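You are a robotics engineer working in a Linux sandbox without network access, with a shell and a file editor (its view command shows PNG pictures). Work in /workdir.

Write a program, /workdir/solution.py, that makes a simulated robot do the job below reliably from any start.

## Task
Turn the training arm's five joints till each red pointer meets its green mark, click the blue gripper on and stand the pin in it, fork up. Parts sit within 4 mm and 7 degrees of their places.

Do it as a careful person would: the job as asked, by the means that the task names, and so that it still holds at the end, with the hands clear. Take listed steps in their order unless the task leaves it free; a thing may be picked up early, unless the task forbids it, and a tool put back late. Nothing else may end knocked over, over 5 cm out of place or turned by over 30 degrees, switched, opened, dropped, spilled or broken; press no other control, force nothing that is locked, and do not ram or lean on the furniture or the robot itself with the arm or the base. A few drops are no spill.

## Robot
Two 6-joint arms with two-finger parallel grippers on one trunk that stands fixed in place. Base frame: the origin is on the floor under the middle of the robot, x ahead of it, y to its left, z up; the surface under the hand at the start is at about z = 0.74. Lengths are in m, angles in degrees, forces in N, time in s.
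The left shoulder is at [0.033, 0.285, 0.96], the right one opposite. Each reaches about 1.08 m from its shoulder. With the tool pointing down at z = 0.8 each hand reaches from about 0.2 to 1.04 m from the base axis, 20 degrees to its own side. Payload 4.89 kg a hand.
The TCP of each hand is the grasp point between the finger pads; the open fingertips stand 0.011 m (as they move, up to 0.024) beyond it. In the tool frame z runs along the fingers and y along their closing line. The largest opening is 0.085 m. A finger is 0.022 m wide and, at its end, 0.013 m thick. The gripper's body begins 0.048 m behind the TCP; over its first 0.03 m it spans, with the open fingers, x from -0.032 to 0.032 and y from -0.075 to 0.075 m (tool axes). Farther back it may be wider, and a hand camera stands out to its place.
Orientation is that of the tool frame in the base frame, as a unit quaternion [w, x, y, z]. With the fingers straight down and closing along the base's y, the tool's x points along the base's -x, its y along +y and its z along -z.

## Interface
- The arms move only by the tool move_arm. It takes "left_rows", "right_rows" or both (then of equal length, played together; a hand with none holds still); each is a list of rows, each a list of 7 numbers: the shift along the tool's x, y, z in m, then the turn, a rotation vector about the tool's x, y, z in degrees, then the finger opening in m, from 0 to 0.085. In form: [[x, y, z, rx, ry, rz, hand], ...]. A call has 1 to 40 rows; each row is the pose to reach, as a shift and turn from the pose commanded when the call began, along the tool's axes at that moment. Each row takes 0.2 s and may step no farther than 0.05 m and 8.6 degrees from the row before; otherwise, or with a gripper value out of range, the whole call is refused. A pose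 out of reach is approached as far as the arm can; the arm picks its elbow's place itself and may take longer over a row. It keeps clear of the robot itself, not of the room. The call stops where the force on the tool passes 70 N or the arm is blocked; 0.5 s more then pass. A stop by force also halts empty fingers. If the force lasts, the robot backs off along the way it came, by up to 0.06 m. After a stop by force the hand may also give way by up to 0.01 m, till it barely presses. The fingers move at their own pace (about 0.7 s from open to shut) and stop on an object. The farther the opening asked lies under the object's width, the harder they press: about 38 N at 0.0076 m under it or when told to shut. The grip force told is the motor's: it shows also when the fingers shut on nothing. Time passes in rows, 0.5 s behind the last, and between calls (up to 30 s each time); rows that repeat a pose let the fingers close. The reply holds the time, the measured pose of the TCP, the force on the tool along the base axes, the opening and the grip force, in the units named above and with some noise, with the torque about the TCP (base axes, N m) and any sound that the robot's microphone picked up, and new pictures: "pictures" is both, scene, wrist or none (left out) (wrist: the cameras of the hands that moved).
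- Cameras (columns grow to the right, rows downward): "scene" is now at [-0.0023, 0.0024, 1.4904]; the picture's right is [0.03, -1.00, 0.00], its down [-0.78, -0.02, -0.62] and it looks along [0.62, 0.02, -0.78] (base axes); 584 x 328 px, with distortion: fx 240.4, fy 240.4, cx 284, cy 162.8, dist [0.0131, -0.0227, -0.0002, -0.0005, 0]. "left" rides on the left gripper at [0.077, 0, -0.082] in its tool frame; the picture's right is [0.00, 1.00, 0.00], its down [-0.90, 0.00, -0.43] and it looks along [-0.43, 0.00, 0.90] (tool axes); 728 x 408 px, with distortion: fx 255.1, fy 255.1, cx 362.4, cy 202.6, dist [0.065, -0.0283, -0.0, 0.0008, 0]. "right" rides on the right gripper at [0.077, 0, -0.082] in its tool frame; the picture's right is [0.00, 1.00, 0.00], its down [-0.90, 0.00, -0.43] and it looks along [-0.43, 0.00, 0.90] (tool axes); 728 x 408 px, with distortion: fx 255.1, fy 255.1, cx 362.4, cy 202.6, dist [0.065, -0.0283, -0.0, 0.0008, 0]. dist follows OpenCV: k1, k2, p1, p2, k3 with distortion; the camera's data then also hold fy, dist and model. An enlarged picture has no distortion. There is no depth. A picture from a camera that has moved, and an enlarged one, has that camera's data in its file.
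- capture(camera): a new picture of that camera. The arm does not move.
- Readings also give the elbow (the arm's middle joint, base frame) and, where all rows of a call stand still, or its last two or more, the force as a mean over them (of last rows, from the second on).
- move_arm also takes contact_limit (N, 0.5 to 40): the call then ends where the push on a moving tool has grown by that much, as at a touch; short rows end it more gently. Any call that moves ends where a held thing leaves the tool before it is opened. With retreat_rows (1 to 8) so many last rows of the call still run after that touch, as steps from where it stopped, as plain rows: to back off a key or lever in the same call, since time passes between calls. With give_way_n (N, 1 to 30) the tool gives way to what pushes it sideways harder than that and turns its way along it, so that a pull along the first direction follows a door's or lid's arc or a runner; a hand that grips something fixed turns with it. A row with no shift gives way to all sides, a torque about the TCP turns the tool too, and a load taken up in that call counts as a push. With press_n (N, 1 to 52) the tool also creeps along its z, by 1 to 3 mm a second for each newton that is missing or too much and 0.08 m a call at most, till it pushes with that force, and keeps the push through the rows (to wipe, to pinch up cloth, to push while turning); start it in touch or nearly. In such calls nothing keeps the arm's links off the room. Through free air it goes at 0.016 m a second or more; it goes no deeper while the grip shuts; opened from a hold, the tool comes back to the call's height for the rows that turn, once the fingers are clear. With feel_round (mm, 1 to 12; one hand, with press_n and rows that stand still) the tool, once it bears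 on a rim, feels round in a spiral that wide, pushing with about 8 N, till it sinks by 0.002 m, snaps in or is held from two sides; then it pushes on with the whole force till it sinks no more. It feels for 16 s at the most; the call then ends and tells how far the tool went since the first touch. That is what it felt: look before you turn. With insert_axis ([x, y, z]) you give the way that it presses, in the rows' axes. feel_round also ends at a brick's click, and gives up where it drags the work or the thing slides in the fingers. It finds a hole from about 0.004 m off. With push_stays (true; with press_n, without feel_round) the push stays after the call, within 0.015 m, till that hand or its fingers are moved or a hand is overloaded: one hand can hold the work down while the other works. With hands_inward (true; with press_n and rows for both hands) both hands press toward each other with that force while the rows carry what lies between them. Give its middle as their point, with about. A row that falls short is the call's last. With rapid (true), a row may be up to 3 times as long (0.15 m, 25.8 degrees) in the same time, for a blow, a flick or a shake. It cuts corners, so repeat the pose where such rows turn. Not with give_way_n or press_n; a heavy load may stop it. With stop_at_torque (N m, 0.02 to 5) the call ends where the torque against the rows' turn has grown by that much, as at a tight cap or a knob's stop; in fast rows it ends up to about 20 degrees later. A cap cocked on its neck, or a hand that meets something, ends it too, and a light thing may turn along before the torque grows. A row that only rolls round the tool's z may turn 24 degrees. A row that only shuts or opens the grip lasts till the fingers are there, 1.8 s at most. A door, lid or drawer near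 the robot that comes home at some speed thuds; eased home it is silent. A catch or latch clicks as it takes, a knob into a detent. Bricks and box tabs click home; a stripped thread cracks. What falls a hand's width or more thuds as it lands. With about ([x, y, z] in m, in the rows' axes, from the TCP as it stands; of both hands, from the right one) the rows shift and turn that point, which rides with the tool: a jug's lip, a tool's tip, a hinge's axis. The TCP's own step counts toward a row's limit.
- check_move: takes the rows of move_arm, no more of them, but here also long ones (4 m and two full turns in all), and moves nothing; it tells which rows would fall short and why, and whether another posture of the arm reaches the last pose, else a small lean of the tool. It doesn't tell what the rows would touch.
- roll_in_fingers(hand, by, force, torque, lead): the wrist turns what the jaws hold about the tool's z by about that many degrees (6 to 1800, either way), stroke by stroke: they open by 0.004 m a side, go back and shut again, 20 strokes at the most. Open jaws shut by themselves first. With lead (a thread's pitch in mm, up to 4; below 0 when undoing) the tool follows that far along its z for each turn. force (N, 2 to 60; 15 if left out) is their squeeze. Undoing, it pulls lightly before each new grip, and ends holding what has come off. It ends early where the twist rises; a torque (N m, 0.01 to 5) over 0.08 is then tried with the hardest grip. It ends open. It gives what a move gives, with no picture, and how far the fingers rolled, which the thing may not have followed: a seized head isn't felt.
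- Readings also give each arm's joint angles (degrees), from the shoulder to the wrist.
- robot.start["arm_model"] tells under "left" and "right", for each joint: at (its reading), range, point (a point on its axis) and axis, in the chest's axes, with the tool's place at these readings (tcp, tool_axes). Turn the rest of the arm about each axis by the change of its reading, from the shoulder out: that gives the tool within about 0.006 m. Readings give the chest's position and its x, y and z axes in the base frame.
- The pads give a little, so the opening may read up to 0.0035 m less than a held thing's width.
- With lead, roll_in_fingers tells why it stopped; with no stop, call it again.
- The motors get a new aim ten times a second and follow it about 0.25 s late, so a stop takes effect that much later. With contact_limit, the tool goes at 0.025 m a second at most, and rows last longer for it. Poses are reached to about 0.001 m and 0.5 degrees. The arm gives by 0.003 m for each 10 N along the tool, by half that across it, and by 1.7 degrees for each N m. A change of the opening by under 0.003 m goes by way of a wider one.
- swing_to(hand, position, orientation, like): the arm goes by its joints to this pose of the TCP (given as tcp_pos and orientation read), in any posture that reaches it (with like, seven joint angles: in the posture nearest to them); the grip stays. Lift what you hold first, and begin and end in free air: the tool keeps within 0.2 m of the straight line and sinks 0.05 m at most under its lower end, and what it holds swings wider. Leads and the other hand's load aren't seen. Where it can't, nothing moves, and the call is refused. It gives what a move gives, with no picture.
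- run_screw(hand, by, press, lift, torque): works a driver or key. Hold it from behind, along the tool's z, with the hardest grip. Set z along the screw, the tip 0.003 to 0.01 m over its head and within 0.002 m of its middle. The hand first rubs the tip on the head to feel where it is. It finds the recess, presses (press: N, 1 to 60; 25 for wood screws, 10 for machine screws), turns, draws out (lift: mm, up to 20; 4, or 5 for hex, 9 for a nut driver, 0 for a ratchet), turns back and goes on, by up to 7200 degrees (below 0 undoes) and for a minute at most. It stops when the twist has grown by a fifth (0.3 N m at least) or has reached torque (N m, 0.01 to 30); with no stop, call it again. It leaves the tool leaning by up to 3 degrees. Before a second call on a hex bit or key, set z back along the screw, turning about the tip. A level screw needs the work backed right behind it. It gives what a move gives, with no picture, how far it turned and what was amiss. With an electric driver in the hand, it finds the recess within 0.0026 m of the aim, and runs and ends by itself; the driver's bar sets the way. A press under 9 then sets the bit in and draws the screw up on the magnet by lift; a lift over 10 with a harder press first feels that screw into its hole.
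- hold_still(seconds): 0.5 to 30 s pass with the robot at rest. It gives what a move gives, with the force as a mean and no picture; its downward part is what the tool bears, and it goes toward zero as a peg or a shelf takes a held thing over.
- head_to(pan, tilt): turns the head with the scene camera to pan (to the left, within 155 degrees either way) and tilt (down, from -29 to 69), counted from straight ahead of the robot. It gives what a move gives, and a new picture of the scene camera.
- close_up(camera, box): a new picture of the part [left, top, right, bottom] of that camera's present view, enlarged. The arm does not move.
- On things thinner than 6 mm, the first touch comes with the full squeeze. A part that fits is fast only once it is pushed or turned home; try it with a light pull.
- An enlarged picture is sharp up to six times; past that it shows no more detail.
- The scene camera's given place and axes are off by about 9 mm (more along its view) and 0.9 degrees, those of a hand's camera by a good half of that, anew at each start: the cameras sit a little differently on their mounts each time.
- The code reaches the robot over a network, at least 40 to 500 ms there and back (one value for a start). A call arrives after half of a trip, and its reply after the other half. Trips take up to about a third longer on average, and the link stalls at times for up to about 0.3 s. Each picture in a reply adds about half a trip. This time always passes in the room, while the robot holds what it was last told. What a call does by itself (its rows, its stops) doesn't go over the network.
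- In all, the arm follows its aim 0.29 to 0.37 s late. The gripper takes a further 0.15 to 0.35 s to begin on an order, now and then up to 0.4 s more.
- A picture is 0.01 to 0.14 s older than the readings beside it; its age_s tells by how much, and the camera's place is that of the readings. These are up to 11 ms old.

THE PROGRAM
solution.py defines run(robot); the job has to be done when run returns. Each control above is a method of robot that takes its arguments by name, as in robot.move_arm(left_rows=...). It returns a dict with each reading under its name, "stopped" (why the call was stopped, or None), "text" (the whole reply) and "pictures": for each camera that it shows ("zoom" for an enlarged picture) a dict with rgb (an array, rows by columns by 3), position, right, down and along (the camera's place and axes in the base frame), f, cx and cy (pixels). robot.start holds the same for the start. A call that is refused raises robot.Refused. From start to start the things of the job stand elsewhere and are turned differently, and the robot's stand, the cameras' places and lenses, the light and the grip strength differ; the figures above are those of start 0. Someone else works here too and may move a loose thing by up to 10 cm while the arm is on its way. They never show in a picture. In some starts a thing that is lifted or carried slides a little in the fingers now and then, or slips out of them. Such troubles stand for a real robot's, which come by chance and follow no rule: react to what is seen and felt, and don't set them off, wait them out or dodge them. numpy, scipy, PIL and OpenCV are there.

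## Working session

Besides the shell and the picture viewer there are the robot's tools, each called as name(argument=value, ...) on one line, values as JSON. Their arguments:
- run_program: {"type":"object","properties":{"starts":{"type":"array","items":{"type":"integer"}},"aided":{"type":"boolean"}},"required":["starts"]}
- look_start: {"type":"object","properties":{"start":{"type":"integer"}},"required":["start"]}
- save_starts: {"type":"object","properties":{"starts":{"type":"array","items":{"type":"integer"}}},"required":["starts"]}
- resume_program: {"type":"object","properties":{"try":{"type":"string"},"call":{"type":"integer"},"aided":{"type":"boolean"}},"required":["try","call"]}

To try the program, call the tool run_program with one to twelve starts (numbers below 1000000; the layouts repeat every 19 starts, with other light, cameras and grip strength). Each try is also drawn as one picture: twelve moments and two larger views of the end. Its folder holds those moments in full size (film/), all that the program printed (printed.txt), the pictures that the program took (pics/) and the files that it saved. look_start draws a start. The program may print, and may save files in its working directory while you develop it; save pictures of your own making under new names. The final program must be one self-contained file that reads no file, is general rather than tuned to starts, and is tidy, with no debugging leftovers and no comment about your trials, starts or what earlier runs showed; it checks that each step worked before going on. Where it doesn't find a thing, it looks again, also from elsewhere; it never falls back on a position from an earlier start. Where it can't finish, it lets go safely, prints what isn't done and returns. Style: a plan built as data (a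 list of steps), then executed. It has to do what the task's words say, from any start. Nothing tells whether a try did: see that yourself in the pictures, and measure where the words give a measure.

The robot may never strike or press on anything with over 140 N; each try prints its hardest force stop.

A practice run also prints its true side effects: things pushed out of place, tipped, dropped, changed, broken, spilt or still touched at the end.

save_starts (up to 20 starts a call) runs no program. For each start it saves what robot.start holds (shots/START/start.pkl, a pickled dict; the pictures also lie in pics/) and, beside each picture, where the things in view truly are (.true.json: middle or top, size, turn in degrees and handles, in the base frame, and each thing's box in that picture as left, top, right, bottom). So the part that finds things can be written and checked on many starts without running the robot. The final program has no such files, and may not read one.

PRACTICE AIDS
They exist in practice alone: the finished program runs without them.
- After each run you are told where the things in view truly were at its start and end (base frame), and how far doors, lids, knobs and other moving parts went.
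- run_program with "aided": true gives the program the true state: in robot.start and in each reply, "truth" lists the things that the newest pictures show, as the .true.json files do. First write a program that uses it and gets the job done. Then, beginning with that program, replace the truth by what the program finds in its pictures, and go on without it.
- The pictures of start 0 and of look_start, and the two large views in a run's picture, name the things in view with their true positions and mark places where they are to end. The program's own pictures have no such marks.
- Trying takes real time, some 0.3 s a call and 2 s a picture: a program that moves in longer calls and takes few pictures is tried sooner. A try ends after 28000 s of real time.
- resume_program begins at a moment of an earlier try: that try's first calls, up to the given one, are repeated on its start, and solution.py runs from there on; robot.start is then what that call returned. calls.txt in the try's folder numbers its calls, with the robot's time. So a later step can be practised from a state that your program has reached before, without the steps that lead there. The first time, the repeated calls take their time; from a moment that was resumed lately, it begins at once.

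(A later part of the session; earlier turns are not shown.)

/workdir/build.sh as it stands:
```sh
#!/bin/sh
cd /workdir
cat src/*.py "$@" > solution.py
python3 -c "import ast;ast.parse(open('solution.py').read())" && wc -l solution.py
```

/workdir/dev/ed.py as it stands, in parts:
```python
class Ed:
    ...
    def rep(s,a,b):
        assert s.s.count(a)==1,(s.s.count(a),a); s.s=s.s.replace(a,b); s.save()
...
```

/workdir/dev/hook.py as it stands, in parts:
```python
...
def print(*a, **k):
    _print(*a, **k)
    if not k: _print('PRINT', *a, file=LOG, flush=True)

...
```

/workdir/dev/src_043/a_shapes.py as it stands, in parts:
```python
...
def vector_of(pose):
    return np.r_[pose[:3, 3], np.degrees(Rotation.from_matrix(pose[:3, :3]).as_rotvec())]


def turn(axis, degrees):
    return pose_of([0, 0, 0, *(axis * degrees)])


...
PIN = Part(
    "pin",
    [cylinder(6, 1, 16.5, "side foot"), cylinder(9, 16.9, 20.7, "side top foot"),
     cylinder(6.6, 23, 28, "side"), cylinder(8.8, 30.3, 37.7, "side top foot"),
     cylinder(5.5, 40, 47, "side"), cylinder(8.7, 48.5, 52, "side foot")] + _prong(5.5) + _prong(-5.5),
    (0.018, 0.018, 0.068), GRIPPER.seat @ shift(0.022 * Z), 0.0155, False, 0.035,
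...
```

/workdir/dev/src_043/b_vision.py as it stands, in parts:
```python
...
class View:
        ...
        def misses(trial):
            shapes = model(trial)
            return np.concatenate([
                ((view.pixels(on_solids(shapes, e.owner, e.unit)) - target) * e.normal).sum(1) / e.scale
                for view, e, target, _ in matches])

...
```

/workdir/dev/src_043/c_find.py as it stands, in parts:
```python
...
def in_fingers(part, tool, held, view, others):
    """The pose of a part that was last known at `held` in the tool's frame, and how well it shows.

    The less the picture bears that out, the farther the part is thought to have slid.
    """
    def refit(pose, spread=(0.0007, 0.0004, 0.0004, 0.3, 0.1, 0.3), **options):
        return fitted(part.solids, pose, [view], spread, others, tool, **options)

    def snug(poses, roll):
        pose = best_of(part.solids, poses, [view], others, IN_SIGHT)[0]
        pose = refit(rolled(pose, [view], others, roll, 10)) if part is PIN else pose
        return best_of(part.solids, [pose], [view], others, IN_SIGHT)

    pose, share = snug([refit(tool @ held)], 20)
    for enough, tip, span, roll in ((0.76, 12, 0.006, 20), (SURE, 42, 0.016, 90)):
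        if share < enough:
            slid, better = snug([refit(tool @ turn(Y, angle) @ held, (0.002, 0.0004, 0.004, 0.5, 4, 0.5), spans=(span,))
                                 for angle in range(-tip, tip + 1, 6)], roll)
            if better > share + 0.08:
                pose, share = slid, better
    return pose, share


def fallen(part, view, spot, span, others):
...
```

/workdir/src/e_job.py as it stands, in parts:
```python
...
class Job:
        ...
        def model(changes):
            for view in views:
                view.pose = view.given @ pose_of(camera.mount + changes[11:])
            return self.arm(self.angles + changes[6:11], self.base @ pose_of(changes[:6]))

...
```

run_program(starts=[147,148,149,150,151,152,153,154,155,156,157,158])

```text
start 147: the program ran to its end; ended at 672 s after 342 calls; force stops 0; side effects: none; picture: runs/043_start147/film.png
truly, at the start (base frame, m): sample clevis pin middle [0.631, 0.195, 0.778], turned -89.0 degrees; blue gripper middle [0.518, -0.139, 0.759], turned 4.0 degrees; training arm wrist middle [0.64, 0.196, 0.875], turned to 120.0 degrees (shut 120.0, open 0.0); leaflet middle [0.835, -0.289, 0.873], turned -95.0 degrees; training arm flange middle [0.667, 0.222, 0.854], turned to 90.0 degrees (shut 90.0, open 0.0); training arm forearm middle [0.627, 0.128, 0.908], turned to -60.0 degrees (shut -60.0, open 0.0); training arm upper link middle [0.597, 0.041, 0.888], turned to 60.0 degrees (shut 60.0, open 0.0); black pin block middle [0.631, 0.195, 0.749], turned -113.0 degrees; training arm turret middle [0.604, -0.009, 0.807], turned to -45.0 degrees (shut -45.0, open 0.0)
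truly, at the end (base frame, m): sample clevis pin middle [0.485, 0.036, 0.991], turned -86.0 degrees; blue gripper middle [0.485, 0.034, 0.954], turned -89.0 degrees
truly, parts that move: training arm wrist turns from 120 (shut) to 0 (open) degrees: 120 at the start, -0.2 to 120.2 on the way, 0 at the end; training arm flange turns from 90 (shut) to 0 (open) degrees: 90 at the start, -0.2 to 90.5 on the way, 0.1 at the end; training arm forearm turns from -60 (shut) to 0 (open) degrees: -60 at the start, -60 to 1.1 on the way, 1.1 at the end; training arm upper link turns from 60 (shut) to 0 (open) degrees: 60 at the start, -0.1 to 60 on the way, 0.1 at the end; training arm turret turns from -45 (shut) to 0 (open) degrees: -45 at the start, -45 to 1.1 on the way, 0.2 at the end
Done: the pointers are on their marks, the gripper is on and the pin stands in it.

start 148: the program ran to its end; ended at 582 s after 356 calls; force stops 0; side effects: none; picture: runs/043_start148/film.png
truly, at the start (base frame, m): sample clevis pin middle [0.469, 0.021, 0.778], turned -68.0 degrees; blue gripper middle [0.373, -0.151, 0.759], turned -69.0 degrees; training arm forearm middle [0.577, -0.022, 0.908], turned to -60.0 degrees (shut -60.0, open 0.0); training arm wrist middle [0.59, 0.046, 0.875], turned to 120.0 degrees (shut 120.0, open 0.0); training arm flange middle [0.617, 0.071, 0.854], turned to 90.0 degrees (shut 90.0, open 0.0); leaflet middle [0.796, -0.395, 0.873], turned -88.0 degrees; training arm upper link middle [0.547, -0.109, 0.888], turned to 60.0 degrees (shut 60.0, open 0.0); black pin block middle [0.469, 0.021, 0.749], turned -92.0 degrees; training arm turret middle [0.554, -0.159, 0.807], turned to -45.0 degrees (shut -45.0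, open 0.0)
truly, at the end (base frame, m): sample clevis pin middle [0.435, -0.114, 0.992], turned -89.0 degrees; blue gripper middle [0.435, -0.115, 0.955], turned -89.0 degrees; gold cover disc middle [0.425, 0.55, 0.744], turned -90.0 degrees
truly, parts that move: training arm forearm turns from -60 (shut) to 0 (open) degrees: -60 at the start, -60.5 to 0.5 on the way, 0.5 at the end; training arm wrist turns from 120 (shut) to 0 (open) degrees: 120 at the start, -0.2 to 120.2 on the way, 0.3 at the end; training arm flange turns from 90 (shut) to 0 (open) degrees: 90 at the start, -0.3 to 90.8 on the way, 0.1 at the end; training arm upper link turns from 60 (shut) to 0 (open) degrees: 60 at the start, -0.1 to 60.3 on the way, 0.1 at the end; training arm turret turns from -45 (shut) to 0 (open) degrees: -45 at the start, -45 to 1.4 on the way, 0.1 at the end
Done: the pointers are on their marks, the gripper is on and the pin stands in it.

start 149: the program ran to its end; ended at 692 s after 427 calls; force stops 0; side effects: none; picture: runs/043_start149/film.png
truly, at the start (base frame, m): sample clevis pin middle [0.566, 0.211, 0.778], turned -42.0 degrees; blue gripper middle [0.371, -0.135, 0.759], turned 110.0 degrees; training arm wrist middle [0.59, 0.146, 0.875], turned to 120.0 degrees (shut 120.0, open 0.0); training arm flange middle [0.617, 0.171, 0.854], turned to 90.0 degrees (shut 90.0, open 0.0); training arm forearm middle [0.577, 0.078, 0.908], turned to -60.0 degrees (shut -60.0, open 0.0); leaflet middle [0.734, -0.22, 0.873], turned -111.0 degrees; training arm upper link middle [0.547, -0.009, 0.888], turned to 60.0 degrees (shut 60.0, open 0.0); training arm turret middle [0.554, -0.059, 0.807], turned to -45.0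 degrees (shut -45.0, open 0.0); black pin block middle [0.566, 0.211, 0.749], turned -66.0 degrees
truly, at the end (base frame, m): sample clevis pin middle [0.434, -0.017, 0.992], turned -93.0 degrees; blue gripper middle [0.435, -0.018, 0.955], turned 90.0 degrees; gold cover disc middle [0.425, 0.65, 0.744], turned -90.0 degrees
truly, parts that move: training arm wrist turns from 120 (shut) to 0 (open) degrees: 120 at the start, -0.4 to 120.2 on the way, -0.2 at the end; training arm flange turns from 90 (shut) to 0 (open) degrees: 90 at the start, -0.2 to 90.3 on the way, -0 at the end; training arm forearm turns from -60 (shut) to 0 (open) degrees: -60 at the start, -60 to 0.5 on the way, 0.5 at the end; training arm upper link turns from 60 (shut) to 0 (open) degrees: 60 at the start, -0.7 to 60.1 on the way, -0.2 at the end; training arm turret turns from -45 (shut) to 0 (open) degrees: -45 at the start, -45 to 1.3 on the way, 0.6 at the end
Done: the pointers are on their marks, the gripper is on and the pin stands in it.

start 150: the program ran to its end; ended at 557 s after 346 calls; force stops 0; side effects: none; picture: runs/043_start150/film.png
truly, at the start (base frame, m): sample clevis pin middle [0.572, 0.236, 0.778], turned -47.0 degrees; blue gripper middle [0.433, -0.283, 0.759], turned -52.0 degrees; training arm flange middle [0.567, 0.172, 0.854], turned to 90.0 degrees (shut 90.0, open 0.0); training arm wrist middle [0.54, 0.146, 0.875], turned to 120.0 degrees (shut 120.0, open 0.0); leaflet middle [0.644, -0.291, 0.873], turned -106.0 degrees; training arm forearm middle [0.527, 0.078, 0.908], turned to -60.0 degrees (shut -60.0, open 0.0); black pin block middle [0.572, 0.236, 0.749], turned -71.0 degrees; training arm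 upper link middle [0.497, -0.009, 0.888], turned to 60.0 degrees (shut 60.0, open 0.0); training arm turret middle [0.504, -0.059, 0.807], turned to -45.0 degrees (shut -45.0, open 0.0)
truly, at the end (base frame, m): sample clevis pin middle [0.385, -0.017, 0.993], turned -92.0 degrees; blue gripper middle [0.385, -0.017, 0.956], turned -89.0 degrees
truly, parts that move: training arm flange turns from 90 (shut) to 0 (open) degrees: 90 at the start, -0.1 to 90.1 on the way, -0 at the end; training arm wrist turns from 120 (shut) to 0 (open) degrees: 120 at the start, 0.1 to 120.2 on the way, 0.1 at the end; training arm forearm turns from -60 (shut) to 0 (open) degrees: -60 at the start, -60 to 0.4 on the way, 0.3 at the end; training arm upper link turns from 60 (shut) to 0 (open) degrees: 60 at the start, -0.2 to 60 on the way, -0.1 at the end; training arm turret turns from -45 (shut) to 0 (open) degrees: -45 at the start, -45 to 1.3 on the way, 0.5 at the end
Done: the pointers are on their marks, the gripper is on and the pin stands in it.

start 151: the program ran to its end; ended at 517 s after 337 calls; force stops 0; side effects: none; picture: runs/043_start151/film.png
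truly, at the start (base frame, m): sample clevis pin middle [0.508, 0.163, 0.778], turned -93.0 degrees; blue gripper middle [0.519, -0.226, 0.759], turned 125.0 degrees; training arm wrist middle [0.59, 0.096, 0.875], turned to 120.0 degrees (shut 120.0, open 0.0); training arm flange middle [0.617, 0.121, 0.854], turned to 90.0 degrees (shut 90.0, open 0.0); training arm forearm middle [0.577, 0.028, 0.908], turned to -60.0 degrees (shut -60.0, open 0.0); black pin block middle [0.508, 0.163, 0.749], turned -117.0 degrees; leaflet middle [0.804, -0.299, 0.873], turned -92.0 degrees; training arm upper link middle [0.547, -0.059, 0.888], turned to 60.0 degrees (shut 60.0, open 0.0); training arm turret middle [0.554, -0.109, 0.807], turned to -45.0 degrees (shut -45.0, open 0.0)
truly, at the end (base frame, m): sample clevis pin middle [0.435, -0.066, 0.992], turned -90.0 degrees; blue gripper middle [0.435, -0.066, 0.955], turned 90.0 degrees; gold cover disc middle [0.425, 0.6, 0.744], turned -90.0 degrees
truly, parts that move: training arm wrist turns from 120 (shut) to 0 (open) degrees: 120 at the start, 0.2 to 120.2 on the way, 0.2 at the end; training arm flange turns from 90 (shut) to 0 (open) degrees: 90 at the start, 0 to 90 on the way, -0 at the end; training arm forearm turns from -60 (shut) to 0 (open) degrees: -60 at the start, -60 to 0.6 on the way, 0.6 at the end; training arm upper link turns from 60 (shut) to 0 (open) degrees: 60 at the start, -0.7 to 60 on the way, -0.4 at the end; training arm turret turns from -45 (shut) to 0 (open) degrees: -45 at the start, -45 to 0.8 on the way, -0 at the end
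Done: the pointers are on their marks, the gripper is on and the pin stands in it.

start 152: the program ran to its end; ended at 543 s after 348 calls; force stops 0; side effects: none; picture: runs/043_start152/film.png
truly, at the start (base frame, m): sample clevis pin middle [0.475, 0.222, 0.778], turned -94.0 degrees; blue gripper middle [0.586, -0.254, 0.759], turned -133.0 degrees; training arm forearm middle [0.677, 0.128, 0.908], turned to -60.0 degrees (shut -60.0, open 0.0); training arm wrist middle [0.69, 0.196, 0.875], turned to 120.0 degrees (shut 120.0, open 0.0); training arm upper link middle [0.647, 0.041, 0.888], turned to 60.0 degrees (shut 60.0, open 0.0); training arm flange middle [0.717, 0.221, 0.854], turned to 90.0 degrees (shut 90.0, open 0.0); black pin block middle [0.475, 0.222, 0.749], turned -118.0 degrees; leaflet middle [0.872, -0.298, 0.873], turned -79.0 degrees; training arm turret middle [0.654, -0.009, 0.807], turned to -45.0 degrees (shut -45.0, open 0.0)
truly, at the end (base frame, m): sample clevis pin middle [0.535, 0.035, 0.993], turned -92.0 degrees; blue gripper middle [0.535, 0.034, 0.955], turned 90.0 degrees
truly, parts that move: training arm forearm turns from -60 (shut) to 0 (open) degrees: -60 at the start, -60 to 0.4 on the way, 0.4 at the end; training arm wrist turns from 120 (shut) to 0 (open) degrees: 120 at the start, -0.2 to 120.2 on the way, -0 at the end; training arm upper link turns from 60 (shut) to 0 (open) degrees: 60 at the start, -0.4 to 60.2 on the way, -0.2 at the end; training arm flange turns from 90 (shut) to 0 (open) degrees: 90 at the start, 0.1 to 90 on the way, 0.1 at the end; training arm turret turns from -45 (shut) to 0 (open) degrees: -45 at the start, -45 to 1.5 on the way, -0.3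 at the end
Done: the pointers are on their marks, the gripper is on and the pin stands in it.

start 153: the program ran to its end; ended at 651 s after 376 calls; force stops 0; side effects: none; picture: runs/043_start153/film.png
truly, at the start (base frame, m): sample clevis pin middle [0.485, 0.246, 0.778], turned -77.0 degrees; blue gripper middle [0.489, 0.071, 0.759], turned -29.0 degrees; training arm upper link middle [0.547, -0.009, 0.888], turned to 60.0 degrees (shut 60.0, open 0.0); training arm turret middle [0.554, -0.059, 0.807], turned to -45.0 degrees (shut -45.0, open 0.0); training arm forearm middle [0.577, 0.078, 0.908], turned to -60.0 degrees (shut -60.0, open 0.0); training arm flange middle [0.617, 0.171, 0.854], turned to 90.0 degrees (shut 90.0, open 0.0); leaflet middle [0.75, -0.324, 0.873], turned -100.0 degrees; training arm wrist middle [0.59, 0.146, 0.875], turned to 120.0 degrees (shut 120.0, open 0.0); black pin block middle [0.485, 0.246, 0.749], turned -101.0 degrees; gold cover disc middle [0.425, 0.65, 0.744], turned -90.0 degrees
truly, at the end (base frame, m): sample clevis pin middle [0.435, -0.017, 0.992], turned -90.0 degrees; blue gripper middle [0.435, -0.017, 0.955], turned 90.0 degrees; gold cover disc middle [0.425, 0.65, 0.744], turned -90.0 degrees
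truly, parts that move: training arm upper link turns from 60 (shut) to 0 (open) degrees: 60 at the start, -0.5 to 60.1 on the way, -0.2 at the end; training arm turret turns from -45 (shut) to 0 (open) degrees: -45 at the start, -45 to 1.4 on the way, 0.1 at the end; training arm forearm turns from -60 (shut) to 0 (open) degrees: -60 at the start, -60 to 0.5 on the way, 0.5 at the end; training arm flange turns from 90 (shut) to 0 (open) degrees: 90 at the start, 0 to 90 on the way, 0 at the end; training arm wrist turns from 120 (shut) to 0 (open) degrees: 120 at the start, -0.3 to 120.2 on the way, -0.2 at the end
Done: the pointers are on their marks, the gripper is on and the pin stands in it.

start 154: the program ran to its end; ended at 630 s after 352 calls; force stops 0; side effects: none; picture: runs/043_start154/film.png
truly, at the start (base frame, m): sample clevis pin middle [0.642, 0.145, 0.778], turned -37.0 degrees; blue gripper middle [0.555, 0.006, 0.759], turned -12.0 degrees; training arm upper link middle [0.597, -0.059, 0.888], turned to 60.0 degrees (shut 60.0, open 0.0); training arm turret middle [0.604, -0.109, 0.807], turned to -45.0 degrees (shut -45.0, open 0.0); training arm wrist middle [0.64, 0.096, 0.875], turned to 120.0 degrees (shut 120.0, open 0.0); training arm forearm middle [0.627, 0.028, 0.908], turned to -60.0 degrees (shut -60.0, open 0.0); leaflet middle [0.805, -0.328, 0.873], turned -90.0 degrees; training arm flange middle [0.667, 0.121, 0.854], turned to 90.0 degrees (shut 90.0, open 0.0); black pin block middle [0.642, 0.145, 0.749], turned -61.0 degrees
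truly, at the end (base frame, m): sample clevis pin middle [0.485, -0.065, 0.992], turned -93.0 degrees; blue gripper middle [0.485, -0.065, 0.955], turned 90.0 degrees; gold cover disc middle [0.475, 0.6, 0.744], turned -90.0 degrees
truly, parts that move: training arm upper link turns from 60 (shut) to 0 (open) degrees: 60 at the start, -0.2 to 60 on the way, -0.1 at the end; training arm turret turns from -45 (shut) to 0 (open) degrees: -45 at the start, -45 to 1.2 on the way, -0.2 at the end; training arm wrist turns from 120 (shut) to 0 (open) degrees: 120 at the start, -0.3 to 120.2 on the way, 0.3 at the end; training arm forearm turns from -60 (shut) to 0 (open) degrees: -60 at the start, -60 to 0.7 on the way, 0.4 at the end; training arm flange turns from 90 (shut) to 0 (open) degrees: 90 at the start, 0.2 to 90 on the way, 0.2 at the end
Done: the pointers are on their marks, the gripper is on and the pin stands in it.

start 155: the program ran to its end; ended at 696 s after 382 calls; force stops 0; side effects: none; picture: runs/043_start155/film.png
truly, at the start (base frame, m): sample clevis pin middle [0.499, 0.07, 0.778], turned -75.0 degrees; blue gripper middle [0.495, -0.258, 0.759], turned 154.0 degrees; training arm forearm middle [0.577, 0.028, 0.908], turned to -60.0 degrees (shut -60.0, open 0.0); training arm wrist middle [0.59, 0.096, 0.875], turned to 120.0 degrees (shut 120.0, open 0.0); training arm flange middle [0.617, 0.121, 0.854], turned to 90.0 degrees (shut 90.0, open 0.0); training arm upper link middle [0.547, -0.059, 0.888], turned to 60.0 degrees (shut 60.0, open 0.0); leaflet middle [0.764, -0.33, 0.873], turned -82.0 degrees; black pin block middle [0.499, 0.07, 0.749], turned -99.0 degrees; training arm turret middle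 [0.554, -0.109, 0.807], turned to -45.0 degrees (shut -45.0, open 0.0)
truly, at the end (base frame, m): sample clevis pin middle [0.435, -0.068, 0.993], turned -92.0 degrees; blue gripper middle [0.435, -0.067, 0.956], turned 90.0 degrees; gold cover disc middle [0.425, 0.6, 0.744], turned -90.0 degrees
truly, parts that move: training arm forearm turns from -60 (shut) to 0 (open) degrees: -60 at the start, -60 to 0.5 on the way, 0.4 at the end; training arm wrist turns from 120 (shut) to 0 (open) degrees: 120 at the start, -0.5 to 120.2 on the way, -0.5 at the end; training arm flange turns from 90 (shut) to 0 (open) degrees: 90 at the start, -0.3 to 90.7 on the way, -0 at the end; training arm upper link turns from 60 (shut) to 0 (open) degrees: 60 at the start, -0.6 to 60.1 on the way, -0.3 at the end; training arm turret turns from -45 (shut) to 0 (open) degrees: -45 at the start, -45.1 to 1 on the way, -0.1 at the end
Done: the pointers are on their marks, the gripper is on and the pin stands in it.

start 156: the program ran to its end; ended at 577 s after 369 calls; force stops 0; side effects: none; picture: runs/043_start156/film.png
truly, at the start (base frame, m): sample clevis pin middle [0.845, 0.104, 0.778], turned -48.0 degrees; blue gripper middle [0.718, -0.394, 0.759], turned 9.0 degrees; gold cover disc middle [0.675, 0.55, 0.744], turned -90.0 degrees
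truly, at the end (base frame, m): sample clevis pin middle [0.685, -0.116, 0.992], turned -84.0 degrees; blue gripper middle [0.685, -0.116, 0.955], turned -90.0 degrees
truly, parts that move: training arm upper link turns from 60 (shut) to 0 (open) degrees: 60 at the start, -0.4 to 60.3 on the way, -0.1 at the end; training arm forearm turns from -60 (shut) to 0 (open) degrees: -60 at the start, -60 to 0.7 on the way, 0.7 at the end; training arm wrist turns from 120 (shut) to 0 (open) degrees: 120 at the start, -0.2 to 120.2 on the way, -0 at the end; training arm turret turns from -45 (shut) to 0 (open) degrees: -45 at the start, -45.5 to 1.2 on the way, 0.2 at the end; training arm flange turns from 90 (shut) to 0 (open) degrees: 90 at the start, -0.2 to 90.4 on the way, 0 at the end
Done: the pointers are on their marks, the gripper is on and the pin stands in it.

start 157: the program ran to its end; ended at 850 s after 421 calls; force stops 0; side effects: none; picture: runs/043_start157/film.png
truly, at the start (base frame, m): sample clevis pin middle [0.303, 0.033, 0.778], turned -40.0 degrees; blue gripper middle [0.412, -0.237, 0.759], turned -4.0 degrees; training arm forearm middle [0.477, 0.028, 0.908], turned to -60.0 degrees (shut -60.0, open 0.0); training arm wrist middle [0.49, 0.096, 0.875], turned to 120.0 degrees (shut 120.0, open 0.0); leaflet middle [0.642, -0.393, 0.873], turned -103.0 degrees; training arm flange middle [0.517, 0.121, 0.854], turned to 90.0 degrees (shut 90.0, open 0.0); training arm upper link middle [0.447, -0.059, 0.888], turned to 60.0 degrees (shut 60.0, open 0.0); training arm turret middle [0.454, -0.109, 0.807], turned to -45.0 degrees (shut -45.0, open 0.0); black pin block middle [0.303, 0.033, 0.749], turned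 -64.0 degrees
truly, at the end (base frame, m): sample clevis pin middle [0.335, -0.066, 0.993], turned -93.0 degrees; blue gripper middle [0.335, -0.066, 0.955], turned 90.0 degrees; gold cover disc middle [0.325, 0.6, 0.744], turned -90.0 degrees
truly, parts that move: training arm forearm turns from -60 (shut) to 0 (open) degrees: -60 at the start, -60 to 0.4 on the way, 0.3 at the end; training arm wrist turns from 120 (shut) to 0 (open) degrees: 120 at the start, 0.2 to 120.2 on the way, 0.2 at the end; training arm flange turns from 90 (shut) to 0 (open) degrees: 90 at the start, -0.3 to 90.4 on the way, 0.1 at the end; training arm upper link turns from 60 (shut) to 0 (open) degrees: 60 at the start, -0.3 to 60.2 on the way, -0.1 at the end; training arm turret turns from -45 (shut) to 0 (open) degrees: -45 at the start, -45.2 to 1.2 on the way, -0.2 at the end
While trying to stand the pin in the gripper: the pin slipped out of the fingers.
Done: the pointers are on their marks, the gripper is on and the pin stands in it.

start 158: the program ran to its end; ended at 651 s after 430 calls; force stops 0; side effects: none; picture: runs/043_start158/film.png
truly, at the start (base frame, m): sample clevis pin middle [0.424, 0.096, 0.778], turned -61.0 degrees; blue gripper middle [0.3, -0.067, 0.759], turned 54.0 degrees; leaflet middle [0.596, -0.343, 0.873], turned -108.0 degrees; training arm flange middle [0.517, 0.122, 0.854], turned to 90.0 degrees (shut 90.0, open 0.0); training arm wrist middle [0.49, 0.096, 0.875], turned to 120.0 degrees (shut 120.0, open 0.0); training arm forearm middle [0.477, 0.028, 0.908], turned to -60.0 degrees (shut -60.0, open 0.0); black pin block middle [0.424, 0.096, 0.749], turned -85.0 degrees; training arm upper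 link middle [0.447, -0.059, 0.888], turned to 60.0 degrees (shut 60.0, open 0.0); training arm turret middle [0.454, -0.109, 0.807], turned to -45.0 degrees (shut -45.0, open 0.0)
truly, at the end (base frame, m): sample clevis pin middle [0.335, -0.066, 0.993], turned -86.0 degrees; blue gripper middle [0.335, -0.066, 0.956], turned -90.0 degrees
truly, parts that move: training arm flange turns from 90 (shut) to 0 (open) degrees: 90 at the start, -0.6 to 90.6 on the way, -0.1 at the end; training arm wrist turns from 120 (shut) to 0 (open) degrees: 120 at the start, 0 to 120.2 on the way, 0.1 at the end; training arm forearm turns from -60 (shut) to 0 (open) degrees: -60 at the start, -60 to 0.3 on the way, 0.3 at the end; training arm upper link turns from 60 (shut) to 0 (open) degrees: 60 at the start, -0.3 to 60.2 on the way, -0.2 at the end; training arm turret turns from -45 (shut) to 0 (open) degrees: -45 at the start, -45 to 1.3 on the way, 0.2 at the end
Done: the pointers are on their marks, the gripper is on and the pin stands in it.
```

```bash
cd /workdir && export OMP_NUM_THREADS=1 && cat > /tmp/t.py <<'E'
import re,numpy as np
# start: (true start yaw of pin, true end yaw of pin, flange+turret end)
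T={127:(-53,-87),136:(-75,-90),137:(-48,-93),138:(-40,-89),139:(-61,-86),140:(-93,-92),141:(-59,-89),142:(-101,-91),143:(-50,-92),144:(-67,-88),145:(-80,-89),146:(-53,-91)}
for s,(y0,y1) in T.items():
    L=open(f'runs/042_start{s}/log.txt').read().split('stand the pin')[1].splitlines()
    nums=lambda l:[float(x) for x in re.findall(r'-?\d+\.\d*',l[l.index('['):l.index(']')])]
    again=[i for i,l in enumerate(L) if l.startswith('again')][-1]
    m=max(L[again-2:again],key=lambda l:float(l.split(']')[1].split()[0]))
    rolls=np.cumsum([nums(l)[5] for l in L if l.startswith('sight held')])
    seat=[nums(l)[5] for l in L if l.startswith('near seat pin')]
    g=[l for l in L if l.startswith('grip')][0]
    print(s,'pre-grip err %.1f'%((nums(m)[5]-y0+90)%180-90),'sights',rolls.round(1),'end err',y1+90,'-> in-hand truth %.1f'%(rolls[-1]+y1+90),'seen after',seat[:1],g[:22])
E
python3 /tmp/t.py; grep -n "def _prong" -A8 src/a_shapes.py; sed -n '/^def fit(/,/^def support/p' src/b_vision.py
```

```text
127 pre-grip err -3.2 sights [0.8 0.8 1.1] end err 3 -> in-hand truth 4.1 seen after [2.83] grip right tilt 0 w 0.
136 pre-grip err 1.2 sights [-0.8 -1.3 -1.4] end err 0 -> in-hand truth -1.4 seen after [-0.84] grip left tilt 0 w 0.0
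137 pre-grip err 0.1 sights [2.3 1.  0.7] end err -3 -> in-hand truth -2.3 seen after [-4.15] grip left tilt 0 w 0.0
138 pre-grip err -2.6 sights [-0.   0.4  1.7] end err 1 -> in-hand truth 2.7 seen after [0.45] grip left tilt 0 w 0.0
139 pre-grip err -0.1 sights [ 0.8  1.  -3.5] end err 4 -> in-hand truth 0.5 seen after [1.82] grip right tilt 0 w 0.
140 pre-grip err -0.2 sights [-0.3  1.4 -0.3] end err -2 -> in-hand truth -2.3 seen after [-0.21] grip right tilt 0 w 0.
141 pre-grip err -0.4 sights [ 1.   0.8 -0.4] end err 1 -> in-hand truth 0.6 seen after [0.96] grip left tilt 0 w 0.0
142 pre-grip err -0.2 sights [2.  0.4 1.4] end err -1 -> in-hand truth 0.4 seen after [-2.7] grip right tilt 0 w 0.
143 pre-grip err -1.1 sights [ 3.1 -0.7  3.8] end err -2 -> in-hand truth 1.8 seen after [-4.31] grip right tilt 0 w 0.
144 pre-grip err -1.7 sights [1.8 2.4 0.4] end err 2 -> in-hand truth 2.4 seen after [0.97] grip right tilt 0 w 0.
145 pre-grip err 0.8 sights [-3.7 -0.8 -2.8] end err 1 -> in-hand truth -1.8 seen after [1.12] grip left tilt 0 w 0.0
146 pre-grip err 0.5 sights [-4.3  4.6  4.6] end err -1 -> in-hand truth 3.6 seen after [-1.94] grip right tilt 0 w 0.
138:def _prong(x):
139-    plate = [cylinder(5.5, x - 2, x + 2, "side top foot arch"), cylinder(2.3, x - 2, x + 2, "top foot")]
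140-    return [cuboid(2, 5.5, 52, 62.4, "side", (x, 0))] + placed(plate, shift(0.0624 * Z) @ turn(Y, 90))
141-
142-
143-# The training arm from the base plate outwards; x of a link runs along its hinge.
144-LINKS = [
145-    [cuboid(64.5, 64.5, 0, 8.2, "top"), cylinder(47.9, 8, 20, "top"), cylinder(31, 20, 40),
146-     cylinder(14, 40, 80)]
def fit(model, spread, views, spans=(), reaches=FINE, step=0.002):
    """The changes, of about the given spread, with which model(changes) matches the views best.

    The model returns solids and may move the views' cameras. Each of the spans first
    slides the whole outline by up to that far; the reaches then bound the search per point.
    """
    spread = np.array(spread, float)
    free = np.flatnonzero(spread)
    changes = np.zeros(len(spread))
    for span, reach in [(span, 0.003) for span in spans] + [(0, reach) for reach in reaches]:
        solids = model(changes)
        matches = []
        for view in views:
            edges = view.edges(solids, step)
            if len(edges.pixel):
                if span:
                    edges = edges._replace(pixel=edges.pixel + view.best_slide(edges, span, span / 20)[0])
                offset, weight = view.nearest(edges, reach)
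                matches.append((view, edges, edges.pixel + offset[:, None] * edges.normal, weight))
        if not matches:
            break

        def misses(trial):
            shapes = model(trial)
            return np.concatenate([
                ((view.pixels(on_solids(shapes, e.owner, e.unit)) - target) * e.normal).sum(1) / e.scale
                for view, e, target, _ in matches])

        miss, strength = misses(changes), np.concatenate([match[3] for match in matches])
        slopes = np.column_stack([misses(changes + nudge) - miss for nudge in np.diag(spread / 1000)[free]]) * 1000
        prior, move = changes[free] / spread[free], np.zeros(len(free))
        for _ in range(6):
            weight = strength / (1 + ((miss + slopes @ move) / (span / 2 or reach / 3)) ** 2) ** 2 / MM ** 2
            move = -np.linalg.solve(slopes.T @ (slopes * weight[:, None]) + np.eye(len(free)),
                                    slopes.T @ (weight * miss) + prior)
        changes[free] += move * spread[free]
    model(changes)
    return changes


def support(solids, views, others=(), least=0.0):
```

```bash
cd /workdir && export OMP_NUM_THREADS=1 && python3 - <<'E'
exec(open('/workdir/dev/ed.py').read())
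e=Ed('src/c_find.py')
e.rep('''    The less the picture bears that out, the farther the part is thought to have slid.
    """''','''    The less the picture bears that out, the farther the part is thought to have slid.
    One picture tells the pin's roll poorly, so a small change in that counts only in part.
    """''')
e.rep('''                pose, share = slid, better
    return pose, share
''','''                pose, share = slid, better
    change = vector_of(inv(tool @ held) @ pose)[5]
    return (pose @ turn(Z, -0.65 * change) if part is PIN and abs(change) < 10 else pose), share
''')
b=Ed('src/b_vision.py')
b.rep("def misses(trial):","def misses(guess):"); b.rep("shapes = model(trial)","shapes = model(guess)")
E
cat dev/drops.py; (for s in 24 28 30 32 1 3 5 7 9 11 13 15 17; do timeout 900 python3 dev/drydrop.py $s; done | sed -u 's/\[[0-9]* rows[^]]*\]//g' | cut -c1-260 > /tmp/drydrop.txt 2>&1 &)
```

```text
# ======================= test: let the part fall on the way, several times a try
DROPS = {'blue gripper': 1, 'pin': 1}
class Dropped(Exception): pass
RNG = [None]
_bring = Job.bring
def bring(j, targets, height=0.0):
    h = j.hand; name = h.load[0].name
    if targets[0][2, 3] < 0.85 or not DROPS[name]: return _bring(j, targets, height)
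    if RNG[0] is None: RNG[0] = np.random.default_rng(int(h.pose[0, 3] * 1e6))
    def follow(poses, **k):
        DROPS[name] -= 1
        n = RNG[0].integers(1, len(poses))
        if not Hand.follow(h, poses[:n], **k): return False
        log('DROP', name, n, 'of', len(poses), 'at', v6(h.pose @ h.load[1])[:3] - v6(j.base)[:3])
        h.opening = min(0.085, h.width + 0.01); h.load = None
        Hand.follow(h, poses[n:n + 4]); raise Dropped
    h.follow = follow
    try: return _bring(j, targets, height)
    finally: del h.follow
Job.bring = bring
_mount = Job.mount
def mount(j, part):
    try: _mount(j, part)
    except Dropped: j.recover()
Job.mount = mount
PLAN = [s._replace(runs=25) if s.runs == 12 else s for s in PLAN]
MOST_SETBACKS = 4
```

```bash
cd /workdir && ./build.sh dev/hook.py dev/drops.py
```

```text
2075 solution.py
```

run_program(starts=[1060,1064,1071,1077], aided=true)

```text
start 1060: the program ran to its end; ended at 1783 s after 879 calls; force stops 0; side effects: none; picture: runs/044_start1060/film.png
truly, at the start (base frame, m): sample clevis pin middle [0.469, 0.021, 0.778], turned -68.0 degrees; blue gripper middle [0.373, -0.151, 0.759], turned -69.0 degrees; training arm forearm middle [0.577, -0.022, 0.908], turned to -60.0 degrees (shut -60.0, open 0.0); training arm wrist middle [0.59, 0.046, 0.875], turned to 120.0 degrees (shut 120.0, open 0.0); training arm flange middle [0.617, 0.072, 0.854], turned to 90.0 degrees (shut 90.0, open 0.0); training arm upper link middle [0.547, -0.109, 0.888], turned to 60.0 degrees (shut 60.0, open 0.0); training arm turret middle [0.554, -0.159, 0.807], turned to -45.0 degrees (shut -45.0, open 0.0); black pin block middle [0.469, 0.021, 0.749], turned -92.0 degrees; leaflet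 middle [0.796, -0.395, 0.873], turned -88.0 degrees
truly, at the end (base frame, m): sample clevis pin middle [0.435, -0.116, 0.992], turned 89.0 degrees; blue gripper middle [0.435, -0.116, 0.954], turned -90.0 degrees; gold cover disc middle [0.425, 0.55, 0.744], turned -90.0 degrees
truly, parts that move: training arm forearm turns from -60 (shut) to 0 (open) degrees: -60 at the start, -60 to 0.9 on the way, 0.9 at the end; training arm wrist turns from 120 (shut) to 0 (open) degrees: 120 at the start, -0.5 to 120.2 on the way, -0.3 at the end; training arm flange turns from 90 (shut) to 0 (open) degrees: 90 at the start, 0 to 90.1 on the way, -0 at the end; training arm upper link turns from 60 (shut) to 0 (open) degrees: 60 at the start, 0 to 60.2 on the way, 0.1 at the end; training arm turret turns from -45 (shut) to 0 (open) degrees: -45 at the start, -45 to 1.2 on the way, 0.1 at the end
While trying to stand the pin in the gripper: the fingers did not close on what they should.
While trying to stand the pin in the gripper: the fingers did not close on what they should.
While trying to stand the pin in the gripper: the fingers did not close on what they should.
Done: the pointers are on their marks, the gripper is on and the pin stands in it.

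start 1064: the program ran to its end; ended at 1063 s after 616 calls; force stops 0; side effects: none; picture: runs/044_start1064/film.png
truly, at the start (base frame, m): sample clevis pin middle [0.475, 0.222, 0.778], turned -94.0 degrees; blue gripper middle [0.586, -0.254, 0.759], turned -133.0 degrees; training arm forearm middle [0.677, 0.128, 0.908], turned to -60.0 degrees (shut -60.0, open 0.0); training arm wrist middle [0.69, 0.196, 0.875], turned to 120.0 degrees (shut 120.0, open 0.0); training arm flange middle [0.717, 0.221, 0.854], turned to 90.0 degrees (shut 90.0, open 0.0); training arm upper link middle [0.647, 0.041, 0.888], turned to 60.0 degrees (shut 60.0, open 0.0); black pin block middle [0.475, 0.222, 0.749], turned -118.0 degrees; leaflet middle [0.872, -0.298, 0.873], turned -79.0 degrees; training arm turret middle [0.654, -0.009, 0.807], turned to -45.0 degrees (shut -45.0, open 0.0)
truly, at the end (base frame, m): sample clevis pin middle [0.535, 0.033, 0.992], turned -86.0 degrees; blue gripper middle [0.535, 0.033, 0.955], turned -90.0 degrees
truly, parts that move: training arm forearm turns from -60 (shut) to 0 (open) degrees: -60 at the start, -60.1 to 0.5 on the way, 0.5 at the end; training arm wrist turns from 120 (shut) to 0 (open) degrees: 120 at the start, -0.2 to 120.2 on the way, -0.2 at the end; training arm flange turns from 90 (shut) to 0 (open) degrees: 90 at the start, -0.3 to 90.5 on the way, -0.1 at the end; training arm upper link turns from 60 (shut) to 0 (open) degrees: 60 at the start, -0.3 to 60.2 on the way, -0.1 at the end; training arm turret turns from -45 (shut) to 0 (open) degrees: -45 at the start, -45 to 1.4 on the way, 0.4 at the end
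Done: the pointers are on their marks, the gripper is on and the pin stands in it.

start 1071: the program ran to its end; ended at 1062 s after 609 calls; force stops 0; side effects: none; picture: runs/044_start1071/film.png
truly, at the start (base frame, m): sample clevis pin middle [0.35, 0.236, 0.778], turned -93.0 degrees; blue gripper middle [0.339, -0.167, 0.759], turned 23.0 degrees; training arm wrist middle [0.54, 0.146, 0.875], turned to 120.0 degrees (shut 120.0, open 0.0); training arm forearm middle [0.527, 0.078, 0.908], turned to -60.0 degrees (shut -60.0, open 0.0); training arm flange middle [0.567, 0.171, 0.854], turned to 90.0 degrees (shut 90.0, open 0.0); leaflet middle [0.66, -0.25, 0.873], turned -100.0 degrees; training arm upper link middle [0.497, -0.009, 0.888], turned to 60.0 degrees (shut 60.0, open 0.0); training arm turret middle [0.504, -0.059, 0.807], turned to -45.0 degrees (shut -45.0, open 0.0); black pin block middle [0.35, 0.236, 0.749], turned -117.0 degrees
truly, at the end (base frame, m): sample clevis pin middle [0.385, -0.016, 0.992], turned -90.0 degrees; blue gripper middle [0.385, -0.016, 0.955], turned -90.0 degrees; gold cover disc middle [0.375, 0.65, 0.744], turned -90.0 degrees
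truly, parts that move: training arm wrist turns from 120 (shut) to 0 (open) degrees: 120 at the start, -0.3 to 120.2 on the way, 0.1 at the end; training arm forearm turns from -60 (shut) to 0 (open) degrees: -60 at the start, -60 to 0.5 on the way, 0.5 at the end; training arm flange turns from 90 (shut) to 0 (open) degrees: 90 at the start, -0.3 to 90.5 on the way, -0.1 at the end; training arm upper link turns from 60 (shut) to 0 (open) degrees: 60 at the start, -0.2 to 60 on the way, -0 at the end; training arm turret turns from -45 (shut) to 0 (open) degrees: -45 at the start, -45 to 0.9 on the way, -0.1 at the end
Done: the pointers are on their marks, the gripper is on and the pin stands in it.

start 1077: the program ran to its end; ended at 1303 s after 591 calls; force stops 0; side effects: none; picture: runs/044_start1077/film.png
truly, at the start (base frame, m): sample clevis pin middle [0.441, 0.218, 0.778], turned -53.0 degrees; blue gripper middle [0.454, -0.16, 0.759], turned -91.0 degrees; training arm wrist middle [0.59, 0.146, 0.875], turned to 120.0 degrees (shut 120.0, open 0.0); training arm flange middle [0.617, 0.171, 0.854], turned to 90.0 degrees (shut 90.0, open 0.0); training arm forearm middle [0.577, 0.078, 0.908], turned to -60.0 degrees (shut -60.0, open 0.0); training arm upper link middle [0.547, -0.009, 0.888], turned to 60.0 degrees (shut 60.0, open 0.0); training arm turret middle [0.554, -0.059, 0.807], turned to -45.0 degrees (shut -45.0, open 0.0); black pin block middle [0.441, 0.218, 0.749], turned -77.0 degrees; leaflet middle [0.769, -0.247, 0.873], turned -92.0 degrees
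truly, at the end (base frame, m): sample clevis pin middle [0.435, -0.016, 0.993], turned 89.0 degrees; blue gripper middle [0.435, -0.016, 0.955], turned -90.0 degrees; gold cover disc middle [0.425, 0.65, 0.744], turned -90.0 degrees
truly, parts that move: training arm wrist turns from 120 (shut) to 0 (open) degrees: 120 at the start, 0 to 120.2 on the way, 0.1 at the end; training arm flange turns from 90 (shut) to 0 (open) degrees: 90 at the start, -0.2 to 90.5 on the way, -0.1 at the end; training arm forearm turns from -60 (shut) to 0 (open) degrees: -60 at the start, -60 to 0.3 on the way, 0.3 at the end; training arm upper link turns from 60 (shut) to 0 (open) degrees: 60 at the start, 0 to 60 on the way, 0.1 at the end; training arm turret turns from -45 (shut) to 0 (open) degrees: -45 at the start, -45.3 to 1.1 on the way, 0.1 at the end
Done: the pointers are on their marks, the gripper is on and the pin stands in it.
```

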